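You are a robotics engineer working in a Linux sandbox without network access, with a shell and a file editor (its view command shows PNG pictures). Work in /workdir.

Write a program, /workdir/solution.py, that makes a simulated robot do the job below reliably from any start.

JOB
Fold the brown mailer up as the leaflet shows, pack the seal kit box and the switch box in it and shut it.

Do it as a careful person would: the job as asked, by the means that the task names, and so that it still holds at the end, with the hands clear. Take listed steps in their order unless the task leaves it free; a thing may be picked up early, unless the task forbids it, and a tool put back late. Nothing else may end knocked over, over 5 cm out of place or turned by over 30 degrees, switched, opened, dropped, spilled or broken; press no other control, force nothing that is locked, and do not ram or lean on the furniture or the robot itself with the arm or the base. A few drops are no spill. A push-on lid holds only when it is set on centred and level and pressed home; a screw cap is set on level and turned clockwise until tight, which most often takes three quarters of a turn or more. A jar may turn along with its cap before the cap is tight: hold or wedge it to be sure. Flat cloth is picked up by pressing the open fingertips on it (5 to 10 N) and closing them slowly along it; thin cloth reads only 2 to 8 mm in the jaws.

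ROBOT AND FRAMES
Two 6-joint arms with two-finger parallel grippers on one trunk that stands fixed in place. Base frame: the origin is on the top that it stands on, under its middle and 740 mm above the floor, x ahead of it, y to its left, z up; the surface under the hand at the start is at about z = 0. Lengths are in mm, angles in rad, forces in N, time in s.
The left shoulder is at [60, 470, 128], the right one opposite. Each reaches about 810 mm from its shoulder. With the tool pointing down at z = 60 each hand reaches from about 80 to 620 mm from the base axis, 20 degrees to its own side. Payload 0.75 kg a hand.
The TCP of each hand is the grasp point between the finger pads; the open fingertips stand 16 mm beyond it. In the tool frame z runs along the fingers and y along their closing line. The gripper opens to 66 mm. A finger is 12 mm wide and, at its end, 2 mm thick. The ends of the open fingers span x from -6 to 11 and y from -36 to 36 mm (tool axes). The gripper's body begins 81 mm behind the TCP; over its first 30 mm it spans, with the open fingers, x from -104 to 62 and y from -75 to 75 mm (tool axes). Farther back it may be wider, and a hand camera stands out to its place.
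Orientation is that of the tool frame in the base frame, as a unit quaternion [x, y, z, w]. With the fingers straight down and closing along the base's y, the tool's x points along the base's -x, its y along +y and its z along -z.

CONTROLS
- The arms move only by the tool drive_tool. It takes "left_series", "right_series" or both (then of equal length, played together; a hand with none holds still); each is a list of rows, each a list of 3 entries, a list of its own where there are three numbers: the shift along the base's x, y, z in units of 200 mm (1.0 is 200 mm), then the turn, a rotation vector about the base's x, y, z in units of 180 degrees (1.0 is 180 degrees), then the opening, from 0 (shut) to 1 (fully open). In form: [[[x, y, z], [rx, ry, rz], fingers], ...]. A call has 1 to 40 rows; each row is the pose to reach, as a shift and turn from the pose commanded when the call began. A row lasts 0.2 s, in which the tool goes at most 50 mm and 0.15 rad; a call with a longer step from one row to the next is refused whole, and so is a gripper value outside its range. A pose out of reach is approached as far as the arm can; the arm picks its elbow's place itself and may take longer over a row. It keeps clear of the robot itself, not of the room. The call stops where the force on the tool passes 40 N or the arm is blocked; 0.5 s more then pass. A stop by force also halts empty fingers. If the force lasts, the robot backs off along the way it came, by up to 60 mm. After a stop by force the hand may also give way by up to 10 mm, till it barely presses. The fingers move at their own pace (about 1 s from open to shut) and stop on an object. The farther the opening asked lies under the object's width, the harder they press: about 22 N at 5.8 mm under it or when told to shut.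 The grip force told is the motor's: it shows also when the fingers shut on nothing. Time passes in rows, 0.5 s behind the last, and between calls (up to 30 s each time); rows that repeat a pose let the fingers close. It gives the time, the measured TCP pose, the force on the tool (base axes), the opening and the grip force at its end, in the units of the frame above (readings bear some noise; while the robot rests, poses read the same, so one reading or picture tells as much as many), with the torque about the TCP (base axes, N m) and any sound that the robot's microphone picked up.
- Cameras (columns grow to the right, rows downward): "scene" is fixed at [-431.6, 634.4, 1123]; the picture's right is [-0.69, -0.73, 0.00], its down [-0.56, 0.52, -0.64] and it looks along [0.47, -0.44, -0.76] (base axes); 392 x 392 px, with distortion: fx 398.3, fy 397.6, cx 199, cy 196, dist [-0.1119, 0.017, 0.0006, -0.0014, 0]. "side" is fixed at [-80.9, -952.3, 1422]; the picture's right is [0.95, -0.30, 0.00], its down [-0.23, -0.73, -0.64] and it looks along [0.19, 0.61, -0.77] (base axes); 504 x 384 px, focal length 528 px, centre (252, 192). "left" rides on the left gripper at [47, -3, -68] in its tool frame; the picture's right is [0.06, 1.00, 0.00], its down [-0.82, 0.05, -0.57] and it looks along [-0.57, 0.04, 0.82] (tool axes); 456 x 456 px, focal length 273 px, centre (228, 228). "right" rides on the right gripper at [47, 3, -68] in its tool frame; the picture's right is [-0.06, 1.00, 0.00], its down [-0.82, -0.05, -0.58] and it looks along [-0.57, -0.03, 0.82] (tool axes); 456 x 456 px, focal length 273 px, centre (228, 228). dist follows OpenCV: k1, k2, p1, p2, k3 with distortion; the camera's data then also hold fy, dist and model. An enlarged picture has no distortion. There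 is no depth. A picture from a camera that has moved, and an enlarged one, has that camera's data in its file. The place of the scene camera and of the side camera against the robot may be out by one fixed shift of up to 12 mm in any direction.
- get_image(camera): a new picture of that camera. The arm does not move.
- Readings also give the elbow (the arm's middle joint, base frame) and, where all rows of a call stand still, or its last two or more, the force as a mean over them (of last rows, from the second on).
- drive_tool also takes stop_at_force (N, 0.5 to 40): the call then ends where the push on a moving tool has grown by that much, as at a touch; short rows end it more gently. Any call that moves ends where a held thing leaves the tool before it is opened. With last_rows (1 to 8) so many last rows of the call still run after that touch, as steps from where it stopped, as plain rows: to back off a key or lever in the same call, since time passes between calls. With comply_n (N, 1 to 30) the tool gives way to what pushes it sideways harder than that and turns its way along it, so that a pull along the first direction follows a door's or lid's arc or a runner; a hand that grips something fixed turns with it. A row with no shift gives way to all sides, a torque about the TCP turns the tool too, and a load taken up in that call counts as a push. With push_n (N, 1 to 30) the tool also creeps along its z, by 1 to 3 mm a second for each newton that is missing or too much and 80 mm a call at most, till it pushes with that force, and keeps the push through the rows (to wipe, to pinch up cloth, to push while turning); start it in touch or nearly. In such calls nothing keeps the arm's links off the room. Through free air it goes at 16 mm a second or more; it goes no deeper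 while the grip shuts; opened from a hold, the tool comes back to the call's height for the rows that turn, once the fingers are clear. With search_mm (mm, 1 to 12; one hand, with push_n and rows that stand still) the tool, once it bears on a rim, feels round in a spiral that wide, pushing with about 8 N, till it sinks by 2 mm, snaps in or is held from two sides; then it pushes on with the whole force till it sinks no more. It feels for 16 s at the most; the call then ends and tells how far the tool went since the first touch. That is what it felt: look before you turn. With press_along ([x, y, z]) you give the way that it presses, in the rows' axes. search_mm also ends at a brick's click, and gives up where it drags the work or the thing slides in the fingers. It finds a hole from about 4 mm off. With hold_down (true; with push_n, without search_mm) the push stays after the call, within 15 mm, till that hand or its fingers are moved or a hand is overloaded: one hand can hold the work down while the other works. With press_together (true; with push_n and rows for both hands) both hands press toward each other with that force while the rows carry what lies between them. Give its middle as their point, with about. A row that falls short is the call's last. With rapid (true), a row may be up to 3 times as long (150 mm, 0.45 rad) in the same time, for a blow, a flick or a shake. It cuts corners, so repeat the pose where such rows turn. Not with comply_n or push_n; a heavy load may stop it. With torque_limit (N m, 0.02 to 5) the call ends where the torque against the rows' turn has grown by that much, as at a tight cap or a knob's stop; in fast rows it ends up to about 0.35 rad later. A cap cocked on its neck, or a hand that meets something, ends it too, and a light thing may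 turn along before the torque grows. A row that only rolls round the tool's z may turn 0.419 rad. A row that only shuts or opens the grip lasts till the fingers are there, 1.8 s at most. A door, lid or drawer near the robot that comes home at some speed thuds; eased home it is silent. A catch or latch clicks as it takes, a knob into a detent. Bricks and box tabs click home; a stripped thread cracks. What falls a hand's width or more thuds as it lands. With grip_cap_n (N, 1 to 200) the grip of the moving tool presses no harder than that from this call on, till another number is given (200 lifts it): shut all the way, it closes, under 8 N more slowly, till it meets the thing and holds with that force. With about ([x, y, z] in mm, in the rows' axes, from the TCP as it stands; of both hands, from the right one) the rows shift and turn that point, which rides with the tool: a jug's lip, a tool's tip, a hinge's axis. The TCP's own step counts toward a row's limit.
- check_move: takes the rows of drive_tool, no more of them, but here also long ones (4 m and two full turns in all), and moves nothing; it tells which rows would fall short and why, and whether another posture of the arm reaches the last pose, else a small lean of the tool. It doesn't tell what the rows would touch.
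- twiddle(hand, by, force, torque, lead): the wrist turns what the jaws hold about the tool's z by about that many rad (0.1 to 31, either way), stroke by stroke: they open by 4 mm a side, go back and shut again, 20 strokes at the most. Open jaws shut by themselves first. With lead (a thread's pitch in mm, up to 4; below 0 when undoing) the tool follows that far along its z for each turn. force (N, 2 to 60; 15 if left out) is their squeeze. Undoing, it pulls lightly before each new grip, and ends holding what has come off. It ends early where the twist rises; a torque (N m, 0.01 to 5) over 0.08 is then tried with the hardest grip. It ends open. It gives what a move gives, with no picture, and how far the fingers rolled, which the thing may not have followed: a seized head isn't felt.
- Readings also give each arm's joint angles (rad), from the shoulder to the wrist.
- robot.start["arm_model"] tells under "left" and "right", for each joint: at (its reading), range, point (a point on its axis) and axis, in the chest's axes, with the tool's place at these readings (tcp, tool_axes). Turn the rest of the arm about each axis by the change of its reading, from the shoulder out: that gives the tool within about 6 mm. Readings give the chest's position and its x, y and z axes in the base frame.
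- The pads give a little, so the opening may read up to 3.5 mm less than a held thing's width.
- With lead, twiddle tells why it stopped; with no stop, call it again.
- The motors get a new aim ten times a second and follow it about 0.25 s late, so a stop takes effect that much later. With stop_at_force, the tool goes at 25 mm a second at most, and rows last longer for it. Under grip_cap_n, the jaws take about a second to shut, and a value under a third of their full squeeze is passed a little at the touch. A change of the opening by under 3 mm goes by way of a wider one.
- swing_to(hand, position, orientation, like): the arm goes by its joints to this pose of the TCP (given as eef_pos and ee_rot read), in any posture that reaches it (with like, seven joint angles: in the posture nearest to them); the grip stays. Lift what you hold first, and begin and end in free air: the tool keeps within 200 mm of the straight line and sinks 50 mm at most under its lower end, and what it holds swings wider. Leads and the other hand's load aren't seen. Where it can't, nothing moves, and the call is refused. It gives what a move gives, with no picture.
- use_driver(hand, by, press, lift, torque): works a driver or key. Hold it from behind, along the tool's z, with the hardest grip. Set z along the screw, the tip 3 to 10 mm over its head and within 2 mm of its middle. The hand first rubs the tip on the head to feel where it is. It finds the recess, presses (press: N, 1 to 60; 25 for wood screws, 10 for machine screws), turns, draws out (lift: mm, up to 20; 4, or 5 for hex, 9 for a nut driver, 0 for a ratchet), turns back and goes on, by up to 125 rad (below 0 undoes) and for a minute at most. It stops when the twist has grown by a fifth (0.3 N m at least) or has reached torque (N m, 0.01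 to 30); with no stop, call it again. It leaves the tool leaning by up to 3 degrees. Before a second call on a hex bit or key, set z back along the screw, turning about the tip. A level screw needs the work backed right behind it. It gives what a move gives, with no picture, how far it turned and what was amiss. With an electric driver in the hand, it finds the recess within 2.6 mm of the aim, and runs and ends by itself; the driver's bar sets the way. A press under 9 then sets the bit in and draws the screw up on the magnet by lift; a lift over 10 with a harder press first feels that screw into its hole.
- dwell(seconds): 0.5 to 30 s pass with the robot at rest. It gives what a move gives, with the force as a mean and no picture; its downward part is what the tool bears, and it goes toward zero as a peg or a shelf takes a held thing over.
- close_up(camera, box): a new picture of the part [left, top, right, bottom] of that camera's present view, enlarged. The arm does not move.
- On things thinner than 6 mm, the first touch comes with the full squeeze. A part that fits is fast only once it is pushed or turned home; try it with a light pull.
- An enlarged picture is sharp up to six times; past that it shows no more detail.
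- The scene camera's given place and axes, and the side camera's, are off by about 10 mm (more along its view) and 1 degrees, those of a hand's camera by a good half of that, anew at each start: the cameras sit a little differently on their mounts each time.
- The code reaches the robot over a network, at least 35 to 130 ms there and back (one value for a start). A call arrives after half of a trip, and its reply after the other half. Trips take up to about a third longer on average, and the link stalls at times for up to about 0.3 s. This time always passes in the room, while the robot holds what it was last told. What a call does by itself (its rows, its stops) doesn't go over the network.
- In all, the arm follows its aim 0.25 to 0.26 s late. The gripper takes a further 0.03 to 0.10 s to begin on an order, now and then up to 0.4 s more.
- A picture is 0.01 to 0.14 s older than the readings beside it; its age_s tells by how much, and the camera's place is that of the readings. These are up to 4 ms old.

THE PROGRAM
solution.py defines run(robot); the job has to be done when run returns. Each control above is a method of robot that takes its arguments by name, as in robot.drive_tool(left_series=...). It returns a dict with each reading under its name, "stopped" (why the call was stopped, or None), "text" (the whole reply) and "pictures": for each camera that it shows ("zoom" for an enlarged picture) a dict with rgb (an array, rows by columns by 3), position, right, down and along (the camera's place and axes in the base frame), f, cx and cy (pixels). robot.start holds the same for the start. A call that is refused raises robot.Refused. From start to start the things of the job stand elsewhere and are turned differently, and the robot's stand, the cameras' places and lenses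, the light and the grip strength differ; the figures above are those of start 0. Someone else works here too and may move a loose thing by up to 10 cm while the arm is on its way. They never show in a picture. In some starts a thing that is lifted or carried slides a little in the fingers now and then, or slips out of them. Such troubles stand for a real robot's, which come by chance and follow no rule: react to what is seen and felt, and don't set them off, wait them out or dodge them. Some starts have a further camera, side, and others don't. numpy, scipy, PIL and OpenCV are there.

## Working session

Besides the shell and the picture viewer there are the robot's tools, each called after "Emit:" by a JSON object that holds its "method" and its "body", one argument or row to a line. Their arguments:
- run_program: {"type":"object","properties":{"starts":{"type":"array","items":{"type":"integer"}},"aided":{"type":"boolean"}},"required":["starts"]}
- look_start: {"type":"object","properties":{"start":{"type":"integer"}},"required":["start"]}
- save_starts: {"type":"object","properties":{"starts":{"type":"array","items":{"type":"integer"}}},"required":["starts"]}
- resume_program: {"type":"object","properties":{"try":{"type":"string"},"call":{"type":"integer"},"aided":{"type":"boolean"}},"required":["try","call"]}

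Start 0 reads:
time: 0.0
left_eef_pos: [380.6, 367.7, 293.7]
left_ee_rot: [0.001, 1.0, 0.002, -0.005]
left_wrist_force: [-0.2, 0.2, 0.1]
left_ft_torque: [0.0, 0.01, -0.03]
left_finger_gap: 66.2
left_grip_force: 0.1
left_joint angles: [0.309, -0.047, 0.0, 1.405, 0.0, 1.794, 0.307]
left_elbow: [100.4, 457.4, 430.0]
right_eef_pos: [350.9, -48.9, 204.3]
right_ee_rot: [0.0, 1.0, -0.007, -0.004]
right_wrist_force: [0.3, -0.9, 0.3]
right_ft_torque: [0.0, 0.01, 0.03]
right_finger_gap: 65.9
right_grip_force: 0.0
right_joint angles: [0.967, 0.618, 0.0, 0.731, 0.0, 1.81, 0.965]
right_elbow: [185.7, -288.1, 337.5]
chest position: [-0.1, 0.1, 128.0]
chest axes: [[1.0, -0.0002, 0.0], [0.0002, 1.0, 0.0], [0.0, 0.0, 1.0]]
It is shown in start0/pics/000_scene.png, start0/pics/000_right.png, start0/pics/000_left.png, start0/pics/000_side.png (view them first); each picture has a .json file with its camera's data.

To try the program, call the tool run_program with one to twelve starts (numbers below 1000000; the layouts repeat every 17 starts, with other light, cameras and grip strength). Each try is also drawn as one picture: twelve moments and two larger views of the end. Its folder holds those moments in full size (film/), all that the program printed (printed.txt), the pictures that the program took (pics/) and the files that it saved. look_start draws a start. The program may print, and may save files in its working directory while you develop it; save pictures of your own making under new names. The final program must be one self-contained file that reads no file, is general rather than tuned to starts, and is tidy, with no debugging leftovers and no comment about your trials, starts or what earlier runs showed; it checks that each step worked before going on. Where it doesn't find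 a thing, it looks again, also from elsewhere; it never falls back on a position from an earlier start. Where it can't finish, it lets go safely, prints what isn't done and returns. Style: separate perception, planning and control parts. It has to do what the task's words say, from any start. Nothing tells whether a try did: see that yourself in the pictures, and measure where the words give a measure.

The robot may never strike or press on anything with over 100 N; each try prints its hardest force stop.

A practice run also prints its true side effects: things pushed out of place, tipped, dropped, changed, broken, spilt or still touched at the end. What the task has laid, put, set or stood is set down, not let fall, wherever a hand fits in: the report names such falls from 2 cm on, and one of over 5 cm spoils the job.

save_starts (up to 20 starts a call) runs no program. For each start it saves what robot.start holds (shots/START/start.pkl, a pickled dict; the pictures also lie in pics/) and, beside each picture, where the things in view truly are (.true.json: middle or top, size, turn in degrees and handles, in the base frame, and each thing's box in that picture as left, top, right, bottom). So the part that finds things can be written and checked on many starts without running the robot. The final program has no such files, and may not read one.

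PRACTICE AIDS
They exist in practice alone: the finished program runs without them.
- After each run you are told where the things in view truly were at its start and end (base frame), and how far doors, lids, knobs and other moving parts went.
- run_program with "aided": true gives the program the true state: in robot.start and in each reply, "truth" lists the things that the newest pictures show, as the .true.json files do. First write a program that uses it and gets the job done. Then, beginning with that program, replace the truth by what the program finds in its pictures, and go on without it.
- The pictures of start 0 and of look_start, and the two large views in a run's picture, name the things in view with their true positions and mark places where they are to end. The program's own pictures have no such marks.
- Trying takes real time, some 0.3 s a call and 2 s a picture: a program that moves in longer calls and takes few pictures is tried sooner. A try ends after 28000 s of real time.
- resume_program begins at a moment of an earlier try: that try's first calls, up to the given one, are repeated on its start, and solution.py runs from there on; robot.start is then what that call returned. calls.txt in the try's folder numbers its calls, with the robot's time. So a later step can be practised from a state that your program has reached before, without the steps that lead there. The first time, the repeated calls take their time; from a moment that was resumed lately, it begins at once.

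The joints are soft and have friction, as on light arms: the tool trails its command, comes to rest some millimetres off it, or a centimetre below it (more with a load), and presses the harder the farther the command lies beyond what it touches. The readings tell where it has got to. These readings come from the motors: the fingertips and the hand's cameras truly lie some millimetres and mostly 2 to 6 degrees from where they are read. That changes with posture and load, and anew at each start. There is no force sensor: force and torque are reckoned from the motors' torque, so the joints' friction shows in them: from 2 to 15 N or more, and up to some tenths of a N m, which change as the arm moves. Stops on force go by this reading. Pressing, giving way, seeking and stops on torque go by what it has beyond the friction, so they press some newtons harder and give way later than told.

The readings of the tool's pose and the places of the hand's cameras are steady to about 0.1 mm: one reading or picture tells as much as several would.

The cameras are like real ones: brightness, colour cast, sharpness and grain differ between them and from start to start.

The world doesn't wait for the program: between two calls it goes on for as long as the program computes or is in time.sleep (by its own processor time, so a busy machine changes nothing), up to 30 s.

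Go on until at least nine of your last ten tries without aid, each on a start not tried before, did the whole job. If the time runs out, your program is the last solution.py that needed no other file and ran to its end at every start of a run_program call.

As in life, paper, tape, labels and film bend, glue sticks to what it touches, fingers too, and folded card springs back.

```bash
cd /workdir; ls -laR . | head -50; cat start0/pics/*.json; nproc; free -g; python3 -V
```

```text
.:
total 16
drwxr-xr-x  4 agent agent 4096 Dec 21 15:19 .
drwxr-xr-x 22 root  root  4096 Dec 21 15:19 ..
drwxr-xr-x  2 agent agent 4096 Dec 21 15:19 pics
drwxr-xr-x  3 agent agent 4096 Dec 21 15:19 start0

./pics:
total 8
drwxr-xr-x 2 agent agent 4096 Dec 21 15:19 .
drwxr-xr-x 4 agent agent 4096 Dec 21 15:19 ..

./start0:
total 12
drwxr-xr-x 3 agent agent 4096 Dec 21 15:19 .
drwxr-xr-x 4 agent agent 4096 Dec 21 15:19 ..
drwxr-xr-x 2 agent agent 4096 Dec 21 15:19 pics

./start0/pics:
total 1064
drwxr-xr-x 2 agent agent   4096 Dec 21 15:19 .
drwxr-xr-x 3 agent agent   4096 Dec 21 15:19 ..
-rw-r--r-- 1 agent agent    194 Jan  1  1970 000_left.json
-rw-r--r-- 1 agent agent 254447 Jan  1  1970 000_left.png
-rw-r--r-- 1 agent agent    196 Jan  1  1970 000_right.json
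-rw-r--r-- 1 agent agent 259596 Jan  1  1970 000_right.png
-rw-r--r-- 1 agent agent    276 Jan  1  1970 000_scene.json
-rw-r--r-- 1 agent agent 237318 Jan  1  1970 000_scene.png
-rw-r--r-- 1 agent agent    196 Jan  1  1970 000_side.json
-rw-r--r-- 1 agent agent 304626 Jan  1  1970 000_side.png
{"position": [335.1, 365.1, 363.0], "right": [-0.0573, 0.9984, 0.0056], "down": [0.823, 0.0441, 0.5664], "along": [0.5652, 0.0371, -0.8241], "f": 272.8, "cx": 228.0, "cy": 228.0, "age_s": 0.118}{"position": [304.2, -45.4, 272.9], "right": [0.0609, 0.998, -0.0137], "down": [0.8215, -0.0423, 0.5687], "along": [0.5671, -0.0459, -0.8223], "f": 272.8, "cx": 228.0, "cy": 228.0, "age_s": 0.116}{"position": [-431.6, 634.4, 1123.0], "right": [-0.6859, -0.7277, 0.0], "down": [-0.5561, 0.5242, -0.6449], "along": [0.4693, -0.4423, -0.7643], "f": 398.3, "cx": 199.0, "cy": 196.0, "fy": 397.6, "dist": [-0.1119, 0.017, 0.0006, -0.0014, 0], "model": "radial", "age_s": 0.118}{"position": [-80.9, -952.3, 1422.0], "right": [0.9549, -0.297, 0.0], "down": [-0.2285, -0.7347, -0.6387], "along": [0.1897, 0.6099, -0.7694], "f": 527.5, "cx": 252.0, "cy": 192.0, "age_s": 0.097}2
               total        used        free      shared  buff/cache   available
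Mem:               3           0           3           0           0           3
Swap:              0           0           0
Python 3.13.15
```

View /workdir/start0/pics/000_scene.png

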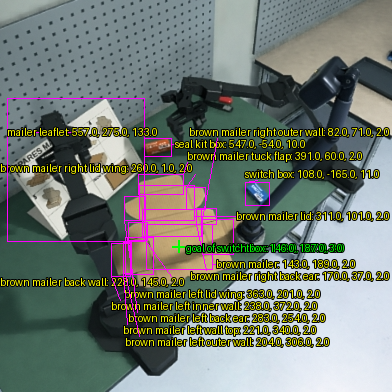

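View /workdir/start0/pics/000_side.png

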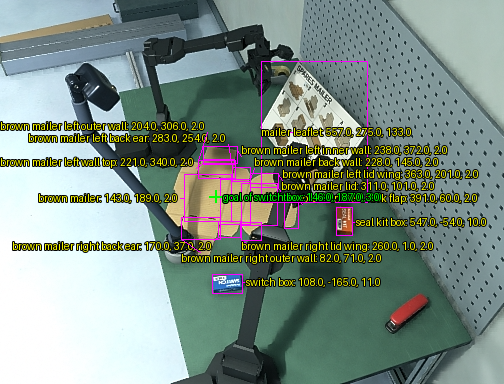

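View /workdir/start0/pics/000_left.png

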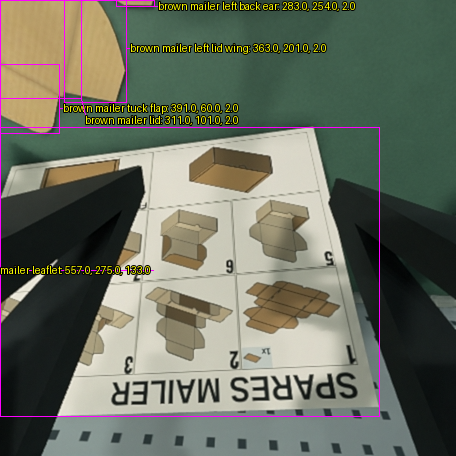

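View /workdir/start0/pics/000_right.png

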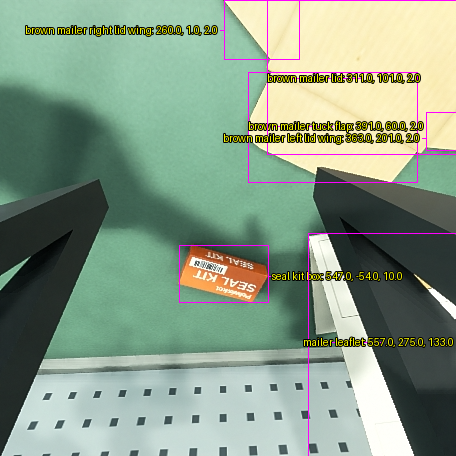

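Emit:
{"method": "save_starts", "body": {
  "starts": [0,1,2,3,4,5,6,7,8,9,10,11,12,13,14,15,16]
}}

```text
shots/0: start.pkl, pics/000_scene.true.json, pics/000_right.true.json, pics/000_left.true.json, pics/000_side.true.json
shots/1: start.pkl, pics/000_scene.true.json, pics/000_right.true.json, pics/000_left.true.json, pics/000_side.true.json
shots/2: start.pkl, pics/000_scene.true.json, pics/000_right.true.json, pics/000_left.true.json, pics/000_side.true.json
shots/3: start.pkl, pics/000_scene.true.json, pics/000_right.true.json, pics/000_left.true.json, pics/000_side.true.json
shots/4: start.pkl, pics/000_scene.true.json, pics/000_right.true.json, pics/000_left.true.json, pics/000_side.true.json
shots/5: start.pkl, pics/000_scene.true.json, pics/000_right.true.json, pics/000_left.true.json, pics/000_side.true.json
shots/6: start.pkl, pics/000_scene.true.json, pics/000_right.true.json, pics/000_left.true.json, pics/000_side.true.json
shots/7: start.pkl, pics/000_scene.true.json, pics/000_right.true.json, pics/000_left.true.json, pics/000_side.true.json
shots/8: start.pkl, pics/000_scene.true.json, pics/000_right.true.json, pics/000_left.true.json, pics/000_side.true.json
shots/9: start.pkl, pics/000_scene.true.json, pics/000_right.true.json, pics/000_left.true.json, pics/000_side.true.json
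shots/10: start.pkl, pics/000_scene.true.json, pics/000_right.true.json, pics/000_left.true.json, pics/000_side.true.json
shots/11: start.pkl, pics/000_scene.true.json, pics/000_right.true.json, pics/000_left.true.json, pics/000_side.true.json
shots/12: start.pkl, pics/000_scene.true.json, pics/000_right.true.json, pics/000_left.true.json, pics/000_side.true.json
shots/13: start.pkl, pics/000_scene.true.json, pics/000_right.true.json, pics/000_left.true.json, pics/000_side.true.json
shots/14: start.pkl, pics/000_scene.true.json, pics/000_right.true.json, pics/000_left.true.json, pics/000_side.true.json
shots/15: start.pkl, pics/000_scene.true.json, pics/000_right.true.json, pics/000_left.true.json, pics/000_side.true.json
shots/16: start.pkl, pics/000_scene.true.json, pics/000_right.true.json, pics/000_left.true.json, pics/000_side.true.json
```

```bash
cd /workdir; ls -R shots/0; for f in shots/0/pics/*.true.json; do echo $f; python3 -m json.tool --compact $f; done; python3 -c "
import pickle
d=pickle.load(open('shots/0/start.pkl','rb'))
for k,v in d.items():
    if k=='pictures':
        for c,p in v.items(): print(c,{a:(b.shape if hasattr(b,'shape') and a=='rgb' else b) for a,b in p.items()})
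    else: print(k,repr(v))
"; pip list 2>/dev/null
```

```text
shots/0:
pics
start.pkl

shots/0/pics:
000_left.json
000_left.png
000_left.true.json
000_right.json
000_right.png
000_right.true.json
000_scene.json
000_scene.png
000_scene.true.json
000_side.json
000_side.png
000_side.true.json
shots/0/pics/000_left.true.json
{"time_s":0.0,"things":[{"name":"brown mailer","centre":[143.0,189.0,2.0],"size":[196.0,123.0,3.0],"yaw":-117.0,"tilt":0,"foot_top_z":[0.0,3.0]},{"name":"seal kit box","centre":[547.0,-54.0,10.0],"size":[100.0,50.0,20.0],"yaw":-113.0,"tilt":0,"foot_top_z":[0.0,20.0]},{"name":"brown mailer inside","top":[146.0,187.0,3.0],"size":[152.0,96.0],"yaw":-117.0},{"name":"switch box","centre":[108.0,-165.0,11.0],"size":[85.0,45.0,21.0],"yaw":169.0,"tilt":0,"foot_top_z":[0.0,21.0]},{"name":"brown mailer right lid wing","centre":[260.0,1.0,2.0],"handles":[[259.0,-27.0,2.0]],"moves":"turns","axis":[-0.89,0.46,0.0],"pivot":[270.0,25.0,2.0],"now":0.0,"shut_open":[90.0,0.0]},{"name":"brown mailer tuck flap","centre":[391.0,60.0,2.0],"handles":[[411.0,50.0,2.0]],"moves":"turns","axis":[-0.46,-0.89,0.0],"pivot":[364.0,74.0,2.0],"now":-0.0,"shut_open":[90.0,0.0],"box":[0,64,59,133]},{"name":"brown mailer lid","centre":[311.0,101.0,2.0],"moves":"turns","axis":[-0.46,-0.89,0.0],"pivot":[258.0,129.0,2.0],"now":-0.0,"shut_open":[90.0,0.0],"box":[0,0,81,98]},{"name":"brown mailer right back ear","centre":[170.0,37.0,2.0],"handles":[[156.0,19.0,2.0]],"moves":"turns","axis":[-0.89,0.46,0.0],"pivot":[185.0,60.0,2.0],"now":0.0,"shut_open":[90.0,0.0]},{"name":"mailer leaflet","centre":[557.0,275.0,133.0],"size":[420.0,193.0,265.0],"yaw":-80.0,"tilt":0,"foot_top_z":[0.0,265.0],"box":[0,127,379,416]},{"name":"brown mailer back wall","centre":[228.0,145.0,2.0],"moves":"turns","axis":[-0.46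,-0.89,0.0],"pivot":[197.0,160.0,2.0],"now":-0.0,"shut_open":[90.0,0.0]},{"name":"brown mailer left lid wing","centre":[363.0,201.0,2.0],"handles":[[386.0,218.0,2.0]],"moves":"turns","axis":[0.89,-0.46,0.0],"pivot":[350.0,179.0,2.0],"now":0.0,"shut_open":[90.0,0.0],"box":[64,0,126,102]},{"name":"brown mailer left inner wall","centre":[238.0,372.0,2.0],"handles":[[250.0,395.0,2.0]],"moves":"turns","axis":[0.89,-0.46,0.0],"pivot":[223.0,342.0,2.0],"now":0.0,"shut_open":[90.0,0.0]},{"name":"brown mailer left back ear","centre":[283.0,254.0,2.0],"handles":[[289.0,275.0,2.0]],"moves":"turns","axis":[0.89,-0.46,0.0],"pivot":[272.0,229.0,2.0],"now":0.0,"shut_open":[90.0,0.0],"box":[116,0,154,6]},{"name":"brown mailer left wall top","centre":[221.0,340.0,2.0],"moves":"turns","axis":[0.89,-0.46,0.0],"pivot":[219.0,336.0,2.0],"now":0.0,"shut_open":[90.0,0.0]},{"name":"brown mailer left outer wall","centre":[204.0,306.0,2.0],"moves":"turns","axis":[0.89,-0.46,0.0],"pivot":[188.0,276.0,2.0],"now":0.0,"shut_open":[90.0,0.0]},{"name":"brown mailer right outer wall","centre":[82.0,71.0,2.0],"moves":"turns","axis":[-0.89,0.46,0.0],"pivot":[98.0,101.0,2.0],"now":0.0,"shut_open":[90.0,0.0]}]}
shots/0/pics/000_right.true.json
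{"time_s":0.0,"things":[{"name":"brown mailer","centre":[143.0,189.0,2.0],"size":[196.0,123.0,3.0],"yaw":-117.0,"tilt":0,"foot_top_z":[0.0,3.0]},{"name":"seal kit box","centre":[547.0,-54.0,10.0],"size":[100.0,50.0,20.0],"yaw":-113.0,"tilt":0,"foot_top_z":[0.0,20.0],"box":[179,245,268,302]},{"name":"brown mailer inside","top":[146.0,187.0,3.0],"size":[152.0,96.0],"yaw":-117.0},{"name":"switch box","centre":[108.0,-165.0,11.0],"size":[85.0,45.0,21.0],"yaw":169.0,"tilt":0,"foot_top_z":[0.0,21.0]},{"name":"brown mailer right lid wing","centre":[260.0,1.0,2.0],"handles":[[259.0,-27.0,2.0]],"moves":"turns","axis":[-0.89,0.46,0.0],"pivot":[270.0,25.0,2.0],"now":0.0,"shut_open":[90.0,0.0],"box":[224,0,299,59]},{"name":"brown mailer tuck flap","centre":[391.0,60.0,2.0],"handles":[[411.0,50.0,2.0]],"moves":"turns","axis":[-0.46,-0.89,0.0],"pivot":[364.0,74.0,2.0],"now":-0.0,"shut_open":[90.0,0.0],"box":[248,72,417,182]},{"name":"brown mailer lid","centre":[311.0,101.0,2.0],"moves":"turns","axis":[-0.46,-0.89,0.0],"pivot":[258.0,129.0,2.0],"now":-0.0,"shut_open":[90.0,0.0],"box":[267,0,456,154]},{"name":"brown mailer right back ear","centre":[170.0,37.0,2.0],"handles":[[156.0,19.0,2.0]],"moves":"turns","axis":[-0.89,0.46,0.0],"pivot":[185.0,60.0,2.0],"now":0.0,"shut_open":[90.0,0.0]},{"name":"mailer leaflet","centre":[557.0,275.0,133.0],"size":[420.0,193.0,265.0],"yaw":-80.0,"tilt":0,"foot_top_z":[0.0,265.0],"box":[308,233,456,456]},{"name":"brown mailer back wall","centre":[228.0,145.0,2.0],"moves":"turns","axis":[-0.46,-0.89,0.0],"pivot":[197.0,160.0,2.0],"now":-0.0,"shut_open":[90.0,0.0]},{"name":"brown mailer left lid wing","centre":[363.0,201.0,2.0],"handles":[[386.0,218.0,2.0]],"moves":"turns","axis":[0.89,-0.46,0.0],"pivot":[350.0,179.0,2.0],"now":0.0,"shut_open":[90.0,0.0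],"box":[426,112,456,150]},{"name":"brown mailer left inner wall","centre":[238.0,372.0,2.0],"handles":[[250.0,395.0,2.0]],"moves":"turns","axis":[0.89,-0.46,0.0],"pivot":[223.0,342.0,2.0],"now":0.0,"shut_open":[90.0,0.0]},{"name":"brown mailer left back ear","centre":[283.0,254.0,2.0],"handles":[[289.0,275.0,2.0]],"moves":"turns","axis":[0.89,-0.46,0.0],"pivot":[272.0,229.0,2.0],"now":0.0,"shut_open":[90.0,0.0]},{"name":"brown mailer left wall top","centre":[221.0,340.0,2.0],"moves":"turns","axis":[0.89,-0.46,0.0],"pivot":[219.0,336.0,2.0],"now":0.0,"shut_open":[90.0,0.0]},{"name":"brown mailer left outer wall","centre":[204.0,306.0,2.0],"moves":"turns","axis":[0.89,-0.46,0.0],"pivot":[188.0,276.0,2.0],"now":0.0,"shut_open":[90.0,0.0]},{"name":"brown mailer right outer wall","centre":[82.0,71.0,2.0],"moves":"turns","axis":[-0.89,0.46,0.0],"pivot":[98.0,101.0,2.0],"now":0.0,"shut_open":[90.0,0.0]}]}
shots/0/pics/000_scene.true.json
{"time_s":0.0,"things":[{"name":"brown mailer","centre":[143.0,189.0,2.0],"size":[196.0,123.0,3.0],"yaw":-117.0,"tilt":0,"foot_top_z":[0.0,3.0],"box":[146,224,212,269]},{"name":"seal kit box","centre":[547.0,-54.0,10.0],"size":[100.0,50.0,20.0],"yaw":-113.0,"tilt":0,"foot_top_z":[0.0,20.0],"box":[144,138,171,156]},{"name":"brown mailer inside","top":[146.0,187.0,3.0],"size":[152.0,96.0],"yaw":-117.0},{"name":"switch box","centre":[108.0,-165.0,11.0],"size":[85.0,45.0,21.0],"yaw":169.0,"tilt":0,"foot_top_z":[0.0,21.0],"box":[245,182,269,205]},{"name":"brown mailer right lid wing","centre":[260.0,1.0,2.0],"handles":[[259.0,-27.0,2.0]],"moves":"turns","axis":[-0.89,0.46,0.0],"pivot":[270.0,25.0,2.0],"now":0.0,"shut_open":[90.0,0.0],"box":[186,187,205,209]},{"name":"brown mailer tuck flap","centre":[391.0,60.0,2.0],"handles":[[411.0,50.0,2.0]],"moves":"turns","axis":[-0.46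,-0.89,0.0],"pivot":[364.0,74.0,2.0],"now":-0.0,"shut_open":[90.0,0.0],"box":[138,174,183,194]},{"name":"brown mailer lid","centre":[311.0,101.0,2.0],"moves":"turns","axis":[-0.46,-0.89,0.0],"pivot":[258.0,129.0,2.0],"now":-0.0,"shut_open":[90.0,0.0],"box":[139,185,194,220]},{"name":"brown mailer right back ear","centre":[170.0,37.0,2.0],"handles":[[156.0,19.0,2.0]],"moves":"turns","axis":[-0.89,0.46,0.0],"pivot":[185.0,60.0,2.0],"now":0.0,"shut_open":[90.0,0.0],"box":[196,208,216,224]},{"name":"mailer leaflet","centre":[557.0,275.0,133.0],"size":[420.0,193.0,265.0],"yaw":-80.0,"tilt":0,"foot_top_z":[0.0,265.0],"box":[7,98,144,241]},{"name":"brown mailer back wall","centre":[228.0,145.0,2.0],"moves":"turns","axis":[-0.46,-0.89,0.0],"pivot":[197.0,160.0,2.0],"now":-0.0,"shut_open":[90.0,0.0],"box":[142,209,201,236]},{"name":"brown mailer left lid wing","centre":[363.0,201.0,2.0],"handles":[[386.0,218.0,2.0]],"moves":"turns","axis":[0.89,-0.46,0.0],"pivot":[350.0,179.0,2.0],"now":0.0,"shut_open":[90.0,0.0],"box":[124,196,145,220]},{"name":"brown mailer left inner wall","centre":[238.0,372.0,2.0],"handles":[[250.0,395.0,2.0]],"moves":"turns","axis":[0.89,-0.46,0.0],"pivot":[223.0,342.0,2.0],"now":0.0,"shut_open":[90.0,0.0],"box":[111,243,130,276]},{"name":"brown mailer left back ear","centre":[283.0,254.0,2.0],"handles":[[289.0,275.0,2.0]],"moves":"turns","axis":[0.89,-0.46,0.0],"pivot":[272.0,229.0,2.0],"now":0.0,"shut_open":[90.0,0.0],"box":[128,222,147,240]},{"name":"brown mailer left wall top","centre":[221.0,340.0,2.0],"moves":"turns","axis":[0.89,-0.46,0.0],"pivot":[219.0,336.0,2.0],"now":0.0,"shut_open":[90.0,0.0],"box":[123,242,131,273]},{"name":"brown mailer left outer wall","centre":[204.0,306.0,2.0],"moves":"turns","axis":[0.89,-0.46,0.0],"pivot":[188.0,276.0,2.0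],"now":0.0,"shut_open":[90.0,0.0],"box":[125,237,153,274]},{"name":"brown mailer right outer wall","centre":[82.0,71.0,2.0],"moves":"turns","axis":[-0.89,0.46,0.0],"pivot":[98.0,101.0,2.0],"now":0.0,"shut_open":[90.0,0.0],"box":[202,219,233,254]}]}
shots/0/pics/000_side.true.json
{"time_s":0.0,"things":[{"name":"brown mailer","centre":[143.0,189.0,2.0],"size":[196.0,123.0,3.0],"yaw":-117.0,"tilt":0,"foot_top_z":[0.0,3.0],"box":[184,174,231,221]},{"name":"seal kit box","centre":[547.0,-54.0,10.0],"size":[100.0,50.0,20.0],"yaw":-113.0,"tilt":0,"foot_top_z":[0.0,20.0],"box":[336,207,352,235]},{"name":"brown mailer inside","top":[146.0,187.0,3.0],"size":[152.0,96.0],"yaw":-117.0},{"name":"switch box","centre":[108.0,-165.0,11.0],"size":[85.0,45.0,21.0],"yaw":169.0,"tilt":0,"foot_top_z":[0.0,21.0],"box":[212,274,242,293]},{"name":"brown mailer right lid wing","centre":[260.0,1.0,2.0],"handles":[[259.0,-27.0,2.0]],"moves":"turns","axis":[-0.89,0.46,0.0],"pivot":[270.0,25.0,2.0],"now":0.0,"shut_open":[90.0,0.0],"box":[241,222,261,240]},{"name":"brown mailer tuck flap","centre":[391.0,60.0,2.0],"handles":[[411.0,50.0,2.0]],"moves":"turns","axis":[-0.46,-0.89,0.0],"pivot":[364.0,74.0,2.0],"now":-0.0,"shut_open":[90.0,0.0],"box":[284,200,298,228]},{"name":"brown mailer lid","centre":[311.0,101.0,2.0],"moves":"turns","axis":[-0.46,-0.89,0.0],"pivot":[258.0,129.0,2.0],"now":-0.0,"shut_open":[90.0,0.0],"box":[241,183,277,225]},{"name":"brown mailer right back ear","centre":[170.0,37.0,2.0],"handles":[[156.0,19.0,2.0]],"moves":"turns","axis":[-0.89,0.46,0.0],"pivot":[185.0,60.0,2.0],"now":0.0,"shut_open":[90.0,0.0],"box":[218,221,240,237]},{"name":"mailer leaflet","centre":[557.0,275.0,133.0],"size":[420.0,193.0,265.0],"yaw":-80.0,"tilt":0,"foot_top_z":[0.0,265.0],"box":[261,61,367,202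]},{"name":"brown mailer back wall","centre":[228.0,145.0,2.0],"moves":"turns","axis":[-0.46,-0.89,0.0],"pivot":[197.0,160.0,2.0],"now":-0.0,"shut_open":[90.0,0.0],"box":[220,179,250,224]},{"name":"brown mailer left lid wing","centre":[363.0,201.0,2.0],"handles":[[386.0,218.0,2.0]],"moves":"turns","axis":[0.89,-0.46,0.0],"pivot":[350.0,179.0,2.0],"now":0.0,"shut_open":[90.0,0.0],"box":[250,173,278,187]},{"name":"brown mailer left inner wall","centre":[238.0,372.0,2.0],"handles":[[250.0,395.0,2.0]],"moves":"turns","axis":[0.89,-0.46,0.0],"pivot":[223.0,342.0,2.0],"now":0.0,"shut_open":[90.0,0.0],"box":[203,146,237,163]},{"name":"brown mailer left back ear","centre":[283.0,254.0,2.0],"handles":[[289.0,275.0,2.0]],"moves":"turns","axis":[0.89,-0.46,0.0],"pivot":[272.0,229.0,2.0],"now":0.0,"shut_open":[90.0,0.0],"box":[232,167,250,181]},{"name":"brown mailer left wall top","centre":[221.0,340.0,2.0],"moves":"turns","axis":[0.89,-0.46,0.0],"pivot":[219.0,336.0,2.0],"now":0.0,"shut_open":[90.0,0.0],"box":[203,159,234,164]},{"name":"brown mailer left outer wall","centre":[204.0,306.0,2.0],"moves":"turns","axis":[0.89,-0.46,0.0],"pivot":[188.0,276.0,2.0],"now":0.0,"shut_open":[90.0,0.0],"box":[198,160,235,178]},{"name":"brown mailer right outer wall","centre":[82.0,71.0,2.0],"moves":"turns","axis":[-0.89,0.46,0.0],"pivot":[98.0,101.0,2.0],"now":0.0,"shut_open":[90.0,0.0],"box":[181,217,220,239]}]}
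stopped None
text 'time: 0.0\nleft_eef_pos: [380.6, 367.7, 293.7]\nleft_ee_rot: [0.001, 1.0, 0.002, -0.005]\nleft_wrist_force: [-0.2, 0.2, 0.1]\nleft_ft_torque: [0.0, 0.01, -0.03]\nleft_finger_gap: 66.2\nleft_grip_force: 0.1\nleft_joint angles: [0.309, -0.047, 0.0, 1.405, 0.0, 1.794, 0.307]\nleft_elbow: [100.4, 457.4, 430.0]\nright_eef_pos: [350.9, -48.9, 204.3]\nright_ee_rot: [0.0, 1.0, -0.007, -0.004]\nright_wrist_force: [0.3, -0.9, 0.3]\nright_ft_torque: [0.0, 0.01, 0.03]\nright_finger_gap: 65.9\nright_grip_force: 0.0\nright_joint angles: [0.967, 0.618, 0.0, 0.731, 0.0, 1.81, 0.965]\nright_elbow: [185.7, -288.1, 337.5]\nchest position: [-0.1, 0.1, 128.0]\nchest axes: [[1.0, -0.0002, 0.0], [0.0002, 1.0, 0.0], [0.0, 0.0, 1.0]]'
time 0.0
left_eef_pos [380.6, 367.7, 293.7]
left_ee_rot [0.001, 1.0, 0.002, -0.005]
left_wrist_force [-0.2, 0.2, 0.1]
left_ft_torque [0.0, 0.01, -0.03]
left_finger_gap 66.2
left_grip_force 0.1
left_joint angles [0.309, -0.047, 0.0, 1.405, 0.0, 1.794, 0.307]
left_elbow [100.4, 457.4, 430.0]
right_eef_pos [350.9, -48.9, 204.3]
right_ee_rot [0.0, 1.0, -0.007, -0.004]
right_wrist_force [0.3, -0.9, 0.3]
right_ft_torque [0.0, 0.01, 0.03]
right_finger_gap 65.9
right_grip_force 0.0
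right_joint angles [0.967, 0.618, 0.0, 0.731, 0.0, 1.81, 0.965]
right_elbow [185.7, -288.1, 337.5]
chest position [-0.1, 0.1, 128.0]
chest axes [[1.0, -0.0002, 0.0], [0.0002, 1.0, 0.0], [0.0, 0.0, 1.0]]
scene {'position': array([-431.6,  634.4, 1123. ]), 'right': array([-0.6859, -0.7277,  0.    ]), 'down': array([-0.5561,  0.5242, -0.6449]), 'along': array([ 0.4693, -0.4423, -0.7643]), 'f': 398.3, 'cx': 199.0, 'cy': 196.0, 'fy': 397.6, 'dist': array([-0.1119,  0.017 ,  0.0006, -0.0014,  0.    ]), 'model': 'radial', 'age_s': 0.118, 'rgb': (392, 392, 3)}
right {'position': array([304.2, -45.4, 272.9]), 'right': array([ 0.0609,  0.998 , -0.0137]), 'down': array([ 0.8215, -0.0423,  0.5687]), 'along': array([ 0.5671, -0.0459, -0.8223]), 'f': 272.8, 'cx': 228.0, 'cy': 228.0, 'age_s': 0.116, 'rgb': (456, 456, 3)}
left {'position': array([335.1, 365.1, 363. ]), 'right': array([-0.0573,  0.9984,  0.0056]), 'down': array([0.823 , 0.0441, 0.5664]), 'along': array([ 0.5652,  0.0371, -0.8241]), 'f': 272.8, 'cx': 228.0, 'cy': 228.0, 'age_s': 0.118, 'rgb': (456, 456, 3)}
side {'position': array([ -80.9, -952.3, 1422. ]), 'right': array([ 0.9549, -0.297 ,  0.    ]), 'down': array([-0.2285, -0.7347, -0.6387]), 'along': array([ 0.1897,  0.6099, -0.7694]), 'f': 527.5, 'cx': 252.0, 'cy': 192.0, 'age_s': 0.097, 'rgb': (384, 504, 3)}
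arm_model {'left': {'at': [0.30875, -0.0466, 0.0, 1.40569, -0.00052, 1.79507, 0.30683], 'range': [[-3.05433, 3.05433], [-1.81514, 1.22173], [0.0, 0.0], [0.03491, 3.10669], [-3.05433, 3.05433], [-1.8326, 2.19911], [-3.05433, 3.05433]], 'point': [[60.0, 470.0, -48.0], [60.0, 470.0, 0.0], [60.0, 470.0, 0.0], [103.4, 456.2, 302.5], [289.7, 396.7, 344.5], [382.8, 367.0, 365.5], [381.6, 367.5, 260.8]], 'axis': [[0.0, 0.0, -1.0], [0.3039, 0.9527, 0.0], [0.0, 0.0, 0.0], [0.3039, 0.9527, 0.0], [-0.9314, 0.2971, -0.21], [0.3038, 0.9527, 0.0004], [0.0119, -0.0043, 0.9999]], 'slides': [False, False, False, False, False, False, False], 'tcp': [380.5, 367.9, 165.8], 'tool_axes': [[-0.9999, 0.001, 0.0111], [0.001, 1.0, 0.0042], [-0.0111, 0.0042, -0.9999]]}, 'right': {'at': [0.96639, 0.61837, 0.0, 0.73094, -0.00017, 1.80921, 0.96517], 'range': [[-3.05433, 3.05433], [-1.81514, 1.22173], [0.0, 0.0], [0.03491, 3.10669], [-3.05433, 3.05433], [-1.8326, 2.19911], [-3.05433, 3.05433]], 'point': [[60.0, -470.0, -48.0], [60.0, -470.0, 0.0], [60.0, -470.0, 0.0], [186.4, -287.0, 210.0], [297.3, -126.4, 253.9], [352.7, -46.2, 275.9], [351.7, -47.6, 171.1]], 'axis': [[0.0, 0.0, 1.0], [-0.8228, 0.5683, 0.0], [0.0, 0.0, 0.0], [-0.8228, 0.5683, 0.0], [0.5544, 0.8027, 0.2197], [-0.8228, 0.5683, -0.0002], [-0.0094, -0.014, -0.9999]], 'slides': [False, False, False, False, False, False, False], 'tcp': [350.9, -49.0, 76.2], 'tool_axes': [[-1.0, -0.0003, 0.0087], [-0.0004, 0.9999, -0.014], [-0.0087, -0.014, -0.9999]]}}
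```

```bash
cd /workdir; mkdir -p tools view; cat > tools/summ.py <<'E'
import pickle,json,glob,numpy as np
for s in range(17):
    d=pickle.load(open(f'shots/{s}/start.pkl','rb'))
    th={}
    for f in glob.glob(f'shots/{s}/pics/*.true.json'):
        for t in json.load(open(f))['things']: th[t['name']]=t
    print('==',s,list(d['pictures']),d['left_eef_pos'],d['right_eef_pos'],d['chest position'],d['chest axes'][0], d['arm_model']['left']['point'][0])
    for n,t in th.items():
        if 'size' in t: print('   ',n,t.get('centre',t.get('top')),t['size'],t['yaw'])
    print('   parts',len([n for n in th if 'moves' in th[n]]))
E
python3 tools/summ.py; python3 -c "import numpy,scipy,cv2,PIL;print(numpy.__version__,scipy.__version__,cv2.__version__,PIL.__version__)"; python3 -c "import mujoco"; python3 -c "import matplotlib"; which gcc g++
```

```text
== 0 ['scene', 'right', 'left', 'side'] [380.6, 367.7, 293.7] [350.9, -48.9, 204.3] [-0.1, 0.1, 128.0] [1.0, -0.0002, 0.0] [60.0, 470.0, -48.0]
    brown mailer [143.0, 189.0, 2.0] [196.0, 123.0, 3.0] -117.0
    seal kit box [547.0, -54.0, 10.0] [100.0, 50.0, 20.0] -113.0
    brown mailer inside [146.0, 187.0, 3.0] [152.0, 96.0] -117.0
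    switch box [108.0, -165.0, 11.0] [85.0, 45.0, 21.0] 169.0
    mailer leaflet [557.0, 275.0, 133.0] [420.0, 193.0, 265.0] -80.0
   parts 11
== 1 ['scene', 'right', 'left', 'side'] [384.4, 408.3, 238.6] [353.1, -21.3, 203.6] [0.0, -0.2, 128.1] [1.0, -0.0002, 0.0] [60.0, 470.0, -48.0]
    brown mailer [82.0, 182.0, 2.0] [196.0, 123.0, 3.0] -101.0
    seal kit box [326.0, -86.0, 10.0] [100.0, 50.0, 20.0] -62.0
    brown mailer inside [86.0, 181.0, 3.0] [152.0, 96.0] -101.0
    switch box [188.0, -144.0, 11.0] [85.0, 45.0, 21.0] 117.0
    mailer leaflet [551.0, 142.0, 133.0] [420.0, 193.0, 265.0] -89.0
   parts 11
== 2 ['scene', 'right', 'left', 'side'] [300.8, 291.4, 269.1] [289.9, -4.7, 204.0] [-0.0, -0.1, 128.0] [1.0, -0.0002, 0.0] [60.0, 470.0, -48.0]
    brown mailer [82.0, 188.0, 2.0] [196.0, 123.0, 3.0] -79.0
    seal kit box [211.0, -99.0, 10.0] [100.0, 50.0, 20.0] 115.0
    brown mailer inside [86.0, 189.0, 3.0] [152.0, 96.0] -79.0
    switch box [132.0, -270.0, 11.0] [85.0, 45.0, 21.0] -127.0
    mailer leaflet [553.0, 84.0, 133.0] [420.0, 193.0, 265.0] -87.0
   parts 11
== 3 ['scene', 'right', 'left', 'side'] [321.3, 150.2, 281.2] [318.1, -156.6, 236.3] [0.1, 0.1, 128.0] [1.0, -0.0002, 0.0] [60.0, 470.0, -48.0]
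    brown mailer [125.0, 156.0, 2.0] [196.0, 123.0, 3.0] -105.0
    seal kit box [416.0, -326.0, 10.0] [100.0, 50.0, 20.0] 2.0
    brown mailer inside [129.0, 155.0, 3.0] [152.0, 96.0] -105.0
    switch box [240.0, -191.0, 11.0] [85.0, 45.0, 21.0] -142.0
    mailer leaflet [551.0, 41.0, 133.0] [420.0, 193.0, 265.0] -90.0
   parts 11
== 4 ['scene', 'right', 'left', 'side'] [384.5, 164.9, 206.0] [388.2, -156.8, 205.8] [-0.1, 0.1, 127.9] [1.0, -0.0002, 0.0] [60.0, 470.0, -48.0]
    brown mailer [162.0, 155.0, 2.0] [196.0, 123.0, 3.0] -86.0
    seal kit box [463.0, -213.0, 10.0] [100.0, 50.0, 20.0] 146.0
    brown mailer inside [166.0, 155.0, 3.0] [152.0, 96.0] -86.0
    switch box [209.0, -170.0, 11.0] [85.0, 45.0, 21.0] -57.0
    mailer leaflet [592.0, 127.0, 133.0] [420.0, 193.0, 265.0] -91.0
   parts 11
== 5 ['scene', 'right', 'left', 'side'] [300.6, 188.3, 295.8] [346.7, -71.1, 204.7] [0.0, -0.0, 127.9] [1.0, -0.0002, 0.0] [60.0, 470.0, -48.0]
    brown mailer [125.0, 182.0, 2.0] [196.0, 123.0, 3.0] -101.0
    seal kit box [406.0, -217.0, 10.0] [100.0, 50.0, 20.0] -101.0
    brown mailer inside [129.0, 181.0, 3.0] [152.0, 96.0] -101.0
    switch box [340.0, -40.0, 11.0] [85.0, 45.0, 21.0] -179.0
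    mailer leaflet [555.0, 252.0, 133.0] [420.0, 193.0, 265.0] -84.0
   parts 11
== 6 ['scene', 'right', 'left', 'side'] [289.2, 205.6, 305.0] [337.5, -106.2, 205.8] [-0.1, -0.0, 128.1] [1.0, -0.0002, 0.0] [60.0, 470.0, -48.0]
    brown mailer [112.0, 167.0, 2.0] [196.0, 123.0, 3.0] -105.0
    seal kit box [366.0, -305.0, 10.0] [100.0, 50.0, 20.0] 7.0
    brown mailer inside [116.0, 166.0, 3.0] [152.0, 96.0] -105.0
    switch box [299.0, -63.0, 11.0] [85.0, 45.0, 21.0] 157.0
    mailer leaflet [527.0, 259.0, 133.0] [420.0, 193.0, 265.0] -93.0
   parts 11
== 7 ['scene', 'right', 'left', 'side'] [363.7, 206.3, 206.6] [270.9, -104.1, 266.4] [-0.1, -0.0, 127.9] [1.0, -0.0002, 0.0] [60.0, 470.0, -48.0]
    brown mailer [141.0, 142.0, 2.0] [196.0, 123.0, 3.0] -107.0
    seal kit box [421.0, 5.0, 13.0] [100.0, 50.0, 20.0] -151.0
    brown mailer inside [145.0, 141.0, 3.0] [152.0, 96.0] -107.0
    switch box [334.0, -280.0, 11.0] [85.0, 45.0, 21.0] -82.0
    mailer leaflet [601.0, 129.0, 133.0] [420.0, 193.0, 265.0] -91.0
   parts 11
== 8 ['scene', 'right', 'left', 'side'] [346.6, 72.0, 205.0] [382.9, -358.0, 237.2] [0.1, 0.1, 127.9] [1.0, -0.0002, 0.0] [60.0, 470.0, -48.0]
    brown mailer [133.0, 65.0, 2.0] [196.0, 123.0, 3.0] -83.0
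    seal kit box [520.0, -277.0, 10.0] [100.0, 50.0, 20.0] 65.0
    brown mailer inside [137.0, 65.0, 3.0] [152.0, 96.0] -83.0
    switch box [172.0, -226.0, 11.0] [85.0, 45.0, 21.0] 140.0
    mailer leaflet [556.0, 91.0, 133.0] [420.0, 193.0, 265.0] -102.0
   parts 11
== 9 ['scene', 'right', 'left', 'side'] [318.7, 154.7, 251.7] [318.7, -725.0, 196.3] [-0.2, -0.1, 128.0] [1.0, -0.0002, 0.0] [60.0, 470.0, -48.0]
    brown mailer [132.0, 111.0, 2.0] [196.0, 123.0, 3.0] -94.0
    seal kit box [592.0, -302.0, 10.0] [100.0, 50.0, 20.0] -86.0
    brown mailer inside [136.0, 111.0, 3.0] [152.0, 96.0] -94.0
    switch box [360.0, -72.0, 11.0] [85.0, 45.0, 21.0] 12.0
    mailer leaflet [561.0, 190.0, 133.0] [420.0, 193.0, 265.0] -89.0
   parts 11
== 10 ['scene', 'right', 'left', 'side'] [351.6, 227.5, 250.5] [339.7, -97.9, 227.3] [-0.1, 0.1, 127.9] [1.0, 0.0, 0.0] [60.0, 470.0, -48.0]
    brown mailer [98.0, 174.0, 2.0] [196.0, 123.0, 3.0] -61.0
    seal kit box [350.0, -30.0, 10.0] [100.0, 50.0, 20.0] 21.0
    brown mailer inside [101.0, 176.0, 3.0] [152.0, 96.0] -61.0
    switch box [353.0, -274.0, 11.0] [85.0, 45.0, 21.0] -153.0
    mailer leaflet [554.0, 166.0, 133.0] [420.0, 193.0, 265.0] -86.0
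   parts 11
== 11 ['scene', 'right', 'left', 'side'] [307.9, 175.7, 281.3] [336.8, -705.0, 192.9] [0.1, 0.1, 127.7] [1.0, -0.0002, 0.0] [60.0, 470.0, -48.0]
    brown mailer [149.0, 117.0, 2.0] [196.0, 123.0, 3.0] -73.0
    seal kit box [509.0, -143.0, 10.0] [100.0, 50.0, 20.0] 15.0
    brown mailer inside [153.0, 118.0, 3.0] [152.0, 96.0] -73.0
    switch box [363.0, -149.0, 11.0] [85.0, 45.0, 21.0] 144.0
    mailer leaflet [542.0, 269.0, 133.0] [420.0, 193.0, 265.0] -80.0
   parts 11
== 12 ['scene', 'right', 'left', 'side'] [317.8, 157.2, 254.6] [336.3, -706.4, 194.2] [0.1, -0.0, 127.9] [1.0, -0.0002, 0.0] [60.0, 470.0, -48.0]
    brown mailer [117.0, 144.0, 2.0] [196.0, 123.0, 3.0] -84.0
    seal kit box [609.0, -262.0, 10.0] [100.0, 50.0, 20.0] 22.0
    brown mailer inside [121.0, 145.0, 3.0] [152.0, 96.0] -84.0
    switch box [283.0, -120.0, 11.0] [85.0, 45.0, 21.0] -173.0
    mailer leaflet [550.0, 92.0, 133.0] [420.0, 193.0, 265.0] -105.0
   parts 11
== 13 ['scene', 'right', 'left', 'side'] [395.4, 373.9, 256.5] [346.1, -74.6, 204.9] [0.1, 0.0, 128.0] [1.0, -0.0002, 0.0] [60.0, 470.0, -48.0]
    brown mailer [150.0, 200.0, 2.0] [196.0, 123.0, 3.0] -125.0
    seal kit box [365.0, -125.0, 10.0] [100.0, 50.0, 20.0] -134.0
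    brown mailer inside [153.0, 198.0, 3.0] [152.0, 96.0] -125.0
    switch box [147.0, -182.0, 11.0] [85.0, 45.0, 21.0] 30.0
    mailer leaflet [610.0, 148.0, 133.0] [420.0, 193.0, 265.0] -90.0
   parts 11
== 14 ['scene', 'right', 'left', 'side'] [330.0, 418.1, 278.9] [289.8, 14.2, 205.8] [0.2, 0.2, 127.9] [1.0, 0.0, 0.0] [60.0, 470.0, -48.0]
    brown mailer [252.0, -17.0, 2.0] [196.0, 123.0, 3.0] 58.0
    seal kit box [119.0, 280.0, 10.0] [100.0, 50.0, 20.0] 3.0
    brown mailer inside [248.0, -15.0, 3.0] [152.0, 96.0] 58.0
    switch box [182.0, 430.0, 11.0] [85.0, 45.0, 21.0] 98.0
   parts 12
== 15 ['scene', 'right', 'left', 'side'] [298.7, 191.4, 264.1] [342.4, -90.3, 205.8] [-0.0, -0.1, 127.8] [1.0, -0.0002, 0.0] [60.0, 470.0, -48.0]
    brown mailer [174.0, 175.0, 2.0] [196.0, 123.0, 3.0] -104.0
    seal kit box [343.0, -131.0, 10.0] [100.0, 50.0, 20.0] 17.0
    brown mailer inside [178.0, 174.0, 3.0] [152.0, 96.0] -104.0
    switch box [274.0, -260.0, 11.0] [85.0, 45.0, 21.0] 27.0
   parts 12
== 16 ['scene', 'right', 'left', 'side'] [367.0, 321.8, 273.5] [289.0, -19.3, 205.5] [0.1, -0.1, 127.9] [1.0, 0.0, 0.0] [60.0, 470.0, -48.0]
    brown mailer [84.0, 179.0, 2.0] [196.0, 123.0, 3.0] -124.0
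    seal kit box [416.0, -77.0, 10.0] [100.0, 50.0, 20.0] -118.0
    brown mailer inside [87.0, 177.0, 3.0] [152.0, 96.0] -124.0
    switch box [265.0, -206.0, 11.0] [85.0, 45.0, 21.0] -25.0
    mailer leaflet [588.0, 90.0, 133.0] [420.0, 193.0, 265.0] -89.0
   parts 11
2.3.5 1.16.1 4.12.0 12.3.0Traceback (most recent call last):
  File "<string>", line 1, in <module>
    import matplotlib
ModuleNotFoundError: No module named 'matplotlib'
which: no gcc in (/usr/local/sbin:/usr/local/bin:/usr/sbin:/usr/bin:/sbin:/bin)
which: no g++ in (/usr/local/sbin:/usr/local/bin:/usr/sbin:/usr/bin:/sbin:/bin)
```

```bash
cd /workdir; cat > tools/mont.py <<'E'
import pickle,numpy as np,cv2,sys
def mont(ims,cols,size=None):
    h=max(i.shape[0] for i in ims);w=max(i.shape[1] for i in ims)
    rows=(len(ims)+cols-1)//cols
    M=np.zeros((rows*h,cols*w,3),np.uint8)
    for k,i in enumerate(ims):
        M[(k//cols)*h:(k//cols)*h+i.shape[0],(k%cols)*w:(k%cols)*w+i.shape[1]]=i
    return M
if __name__=='__main__':
    for cam in ['scene','side']:
        ims=[]
        for s in range(17):
            d=pickle.load(open(f'shots/{s}/start.pkl','rb'))
            if cam in d['pictures']:
                im=d['pictures'][cam]['rgb'][:,:,::-1].copy()
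                cv2.putText(im,str(s),(5,20),0,0.7,(0,0,255),2)
                ims.append(im)
        cv2.imwrite(f'view/all_{cam}.png',mont(ims,5 if cam=='scene' else 4))
E
python3 tools/mont.py
```

```text
(no output)
```

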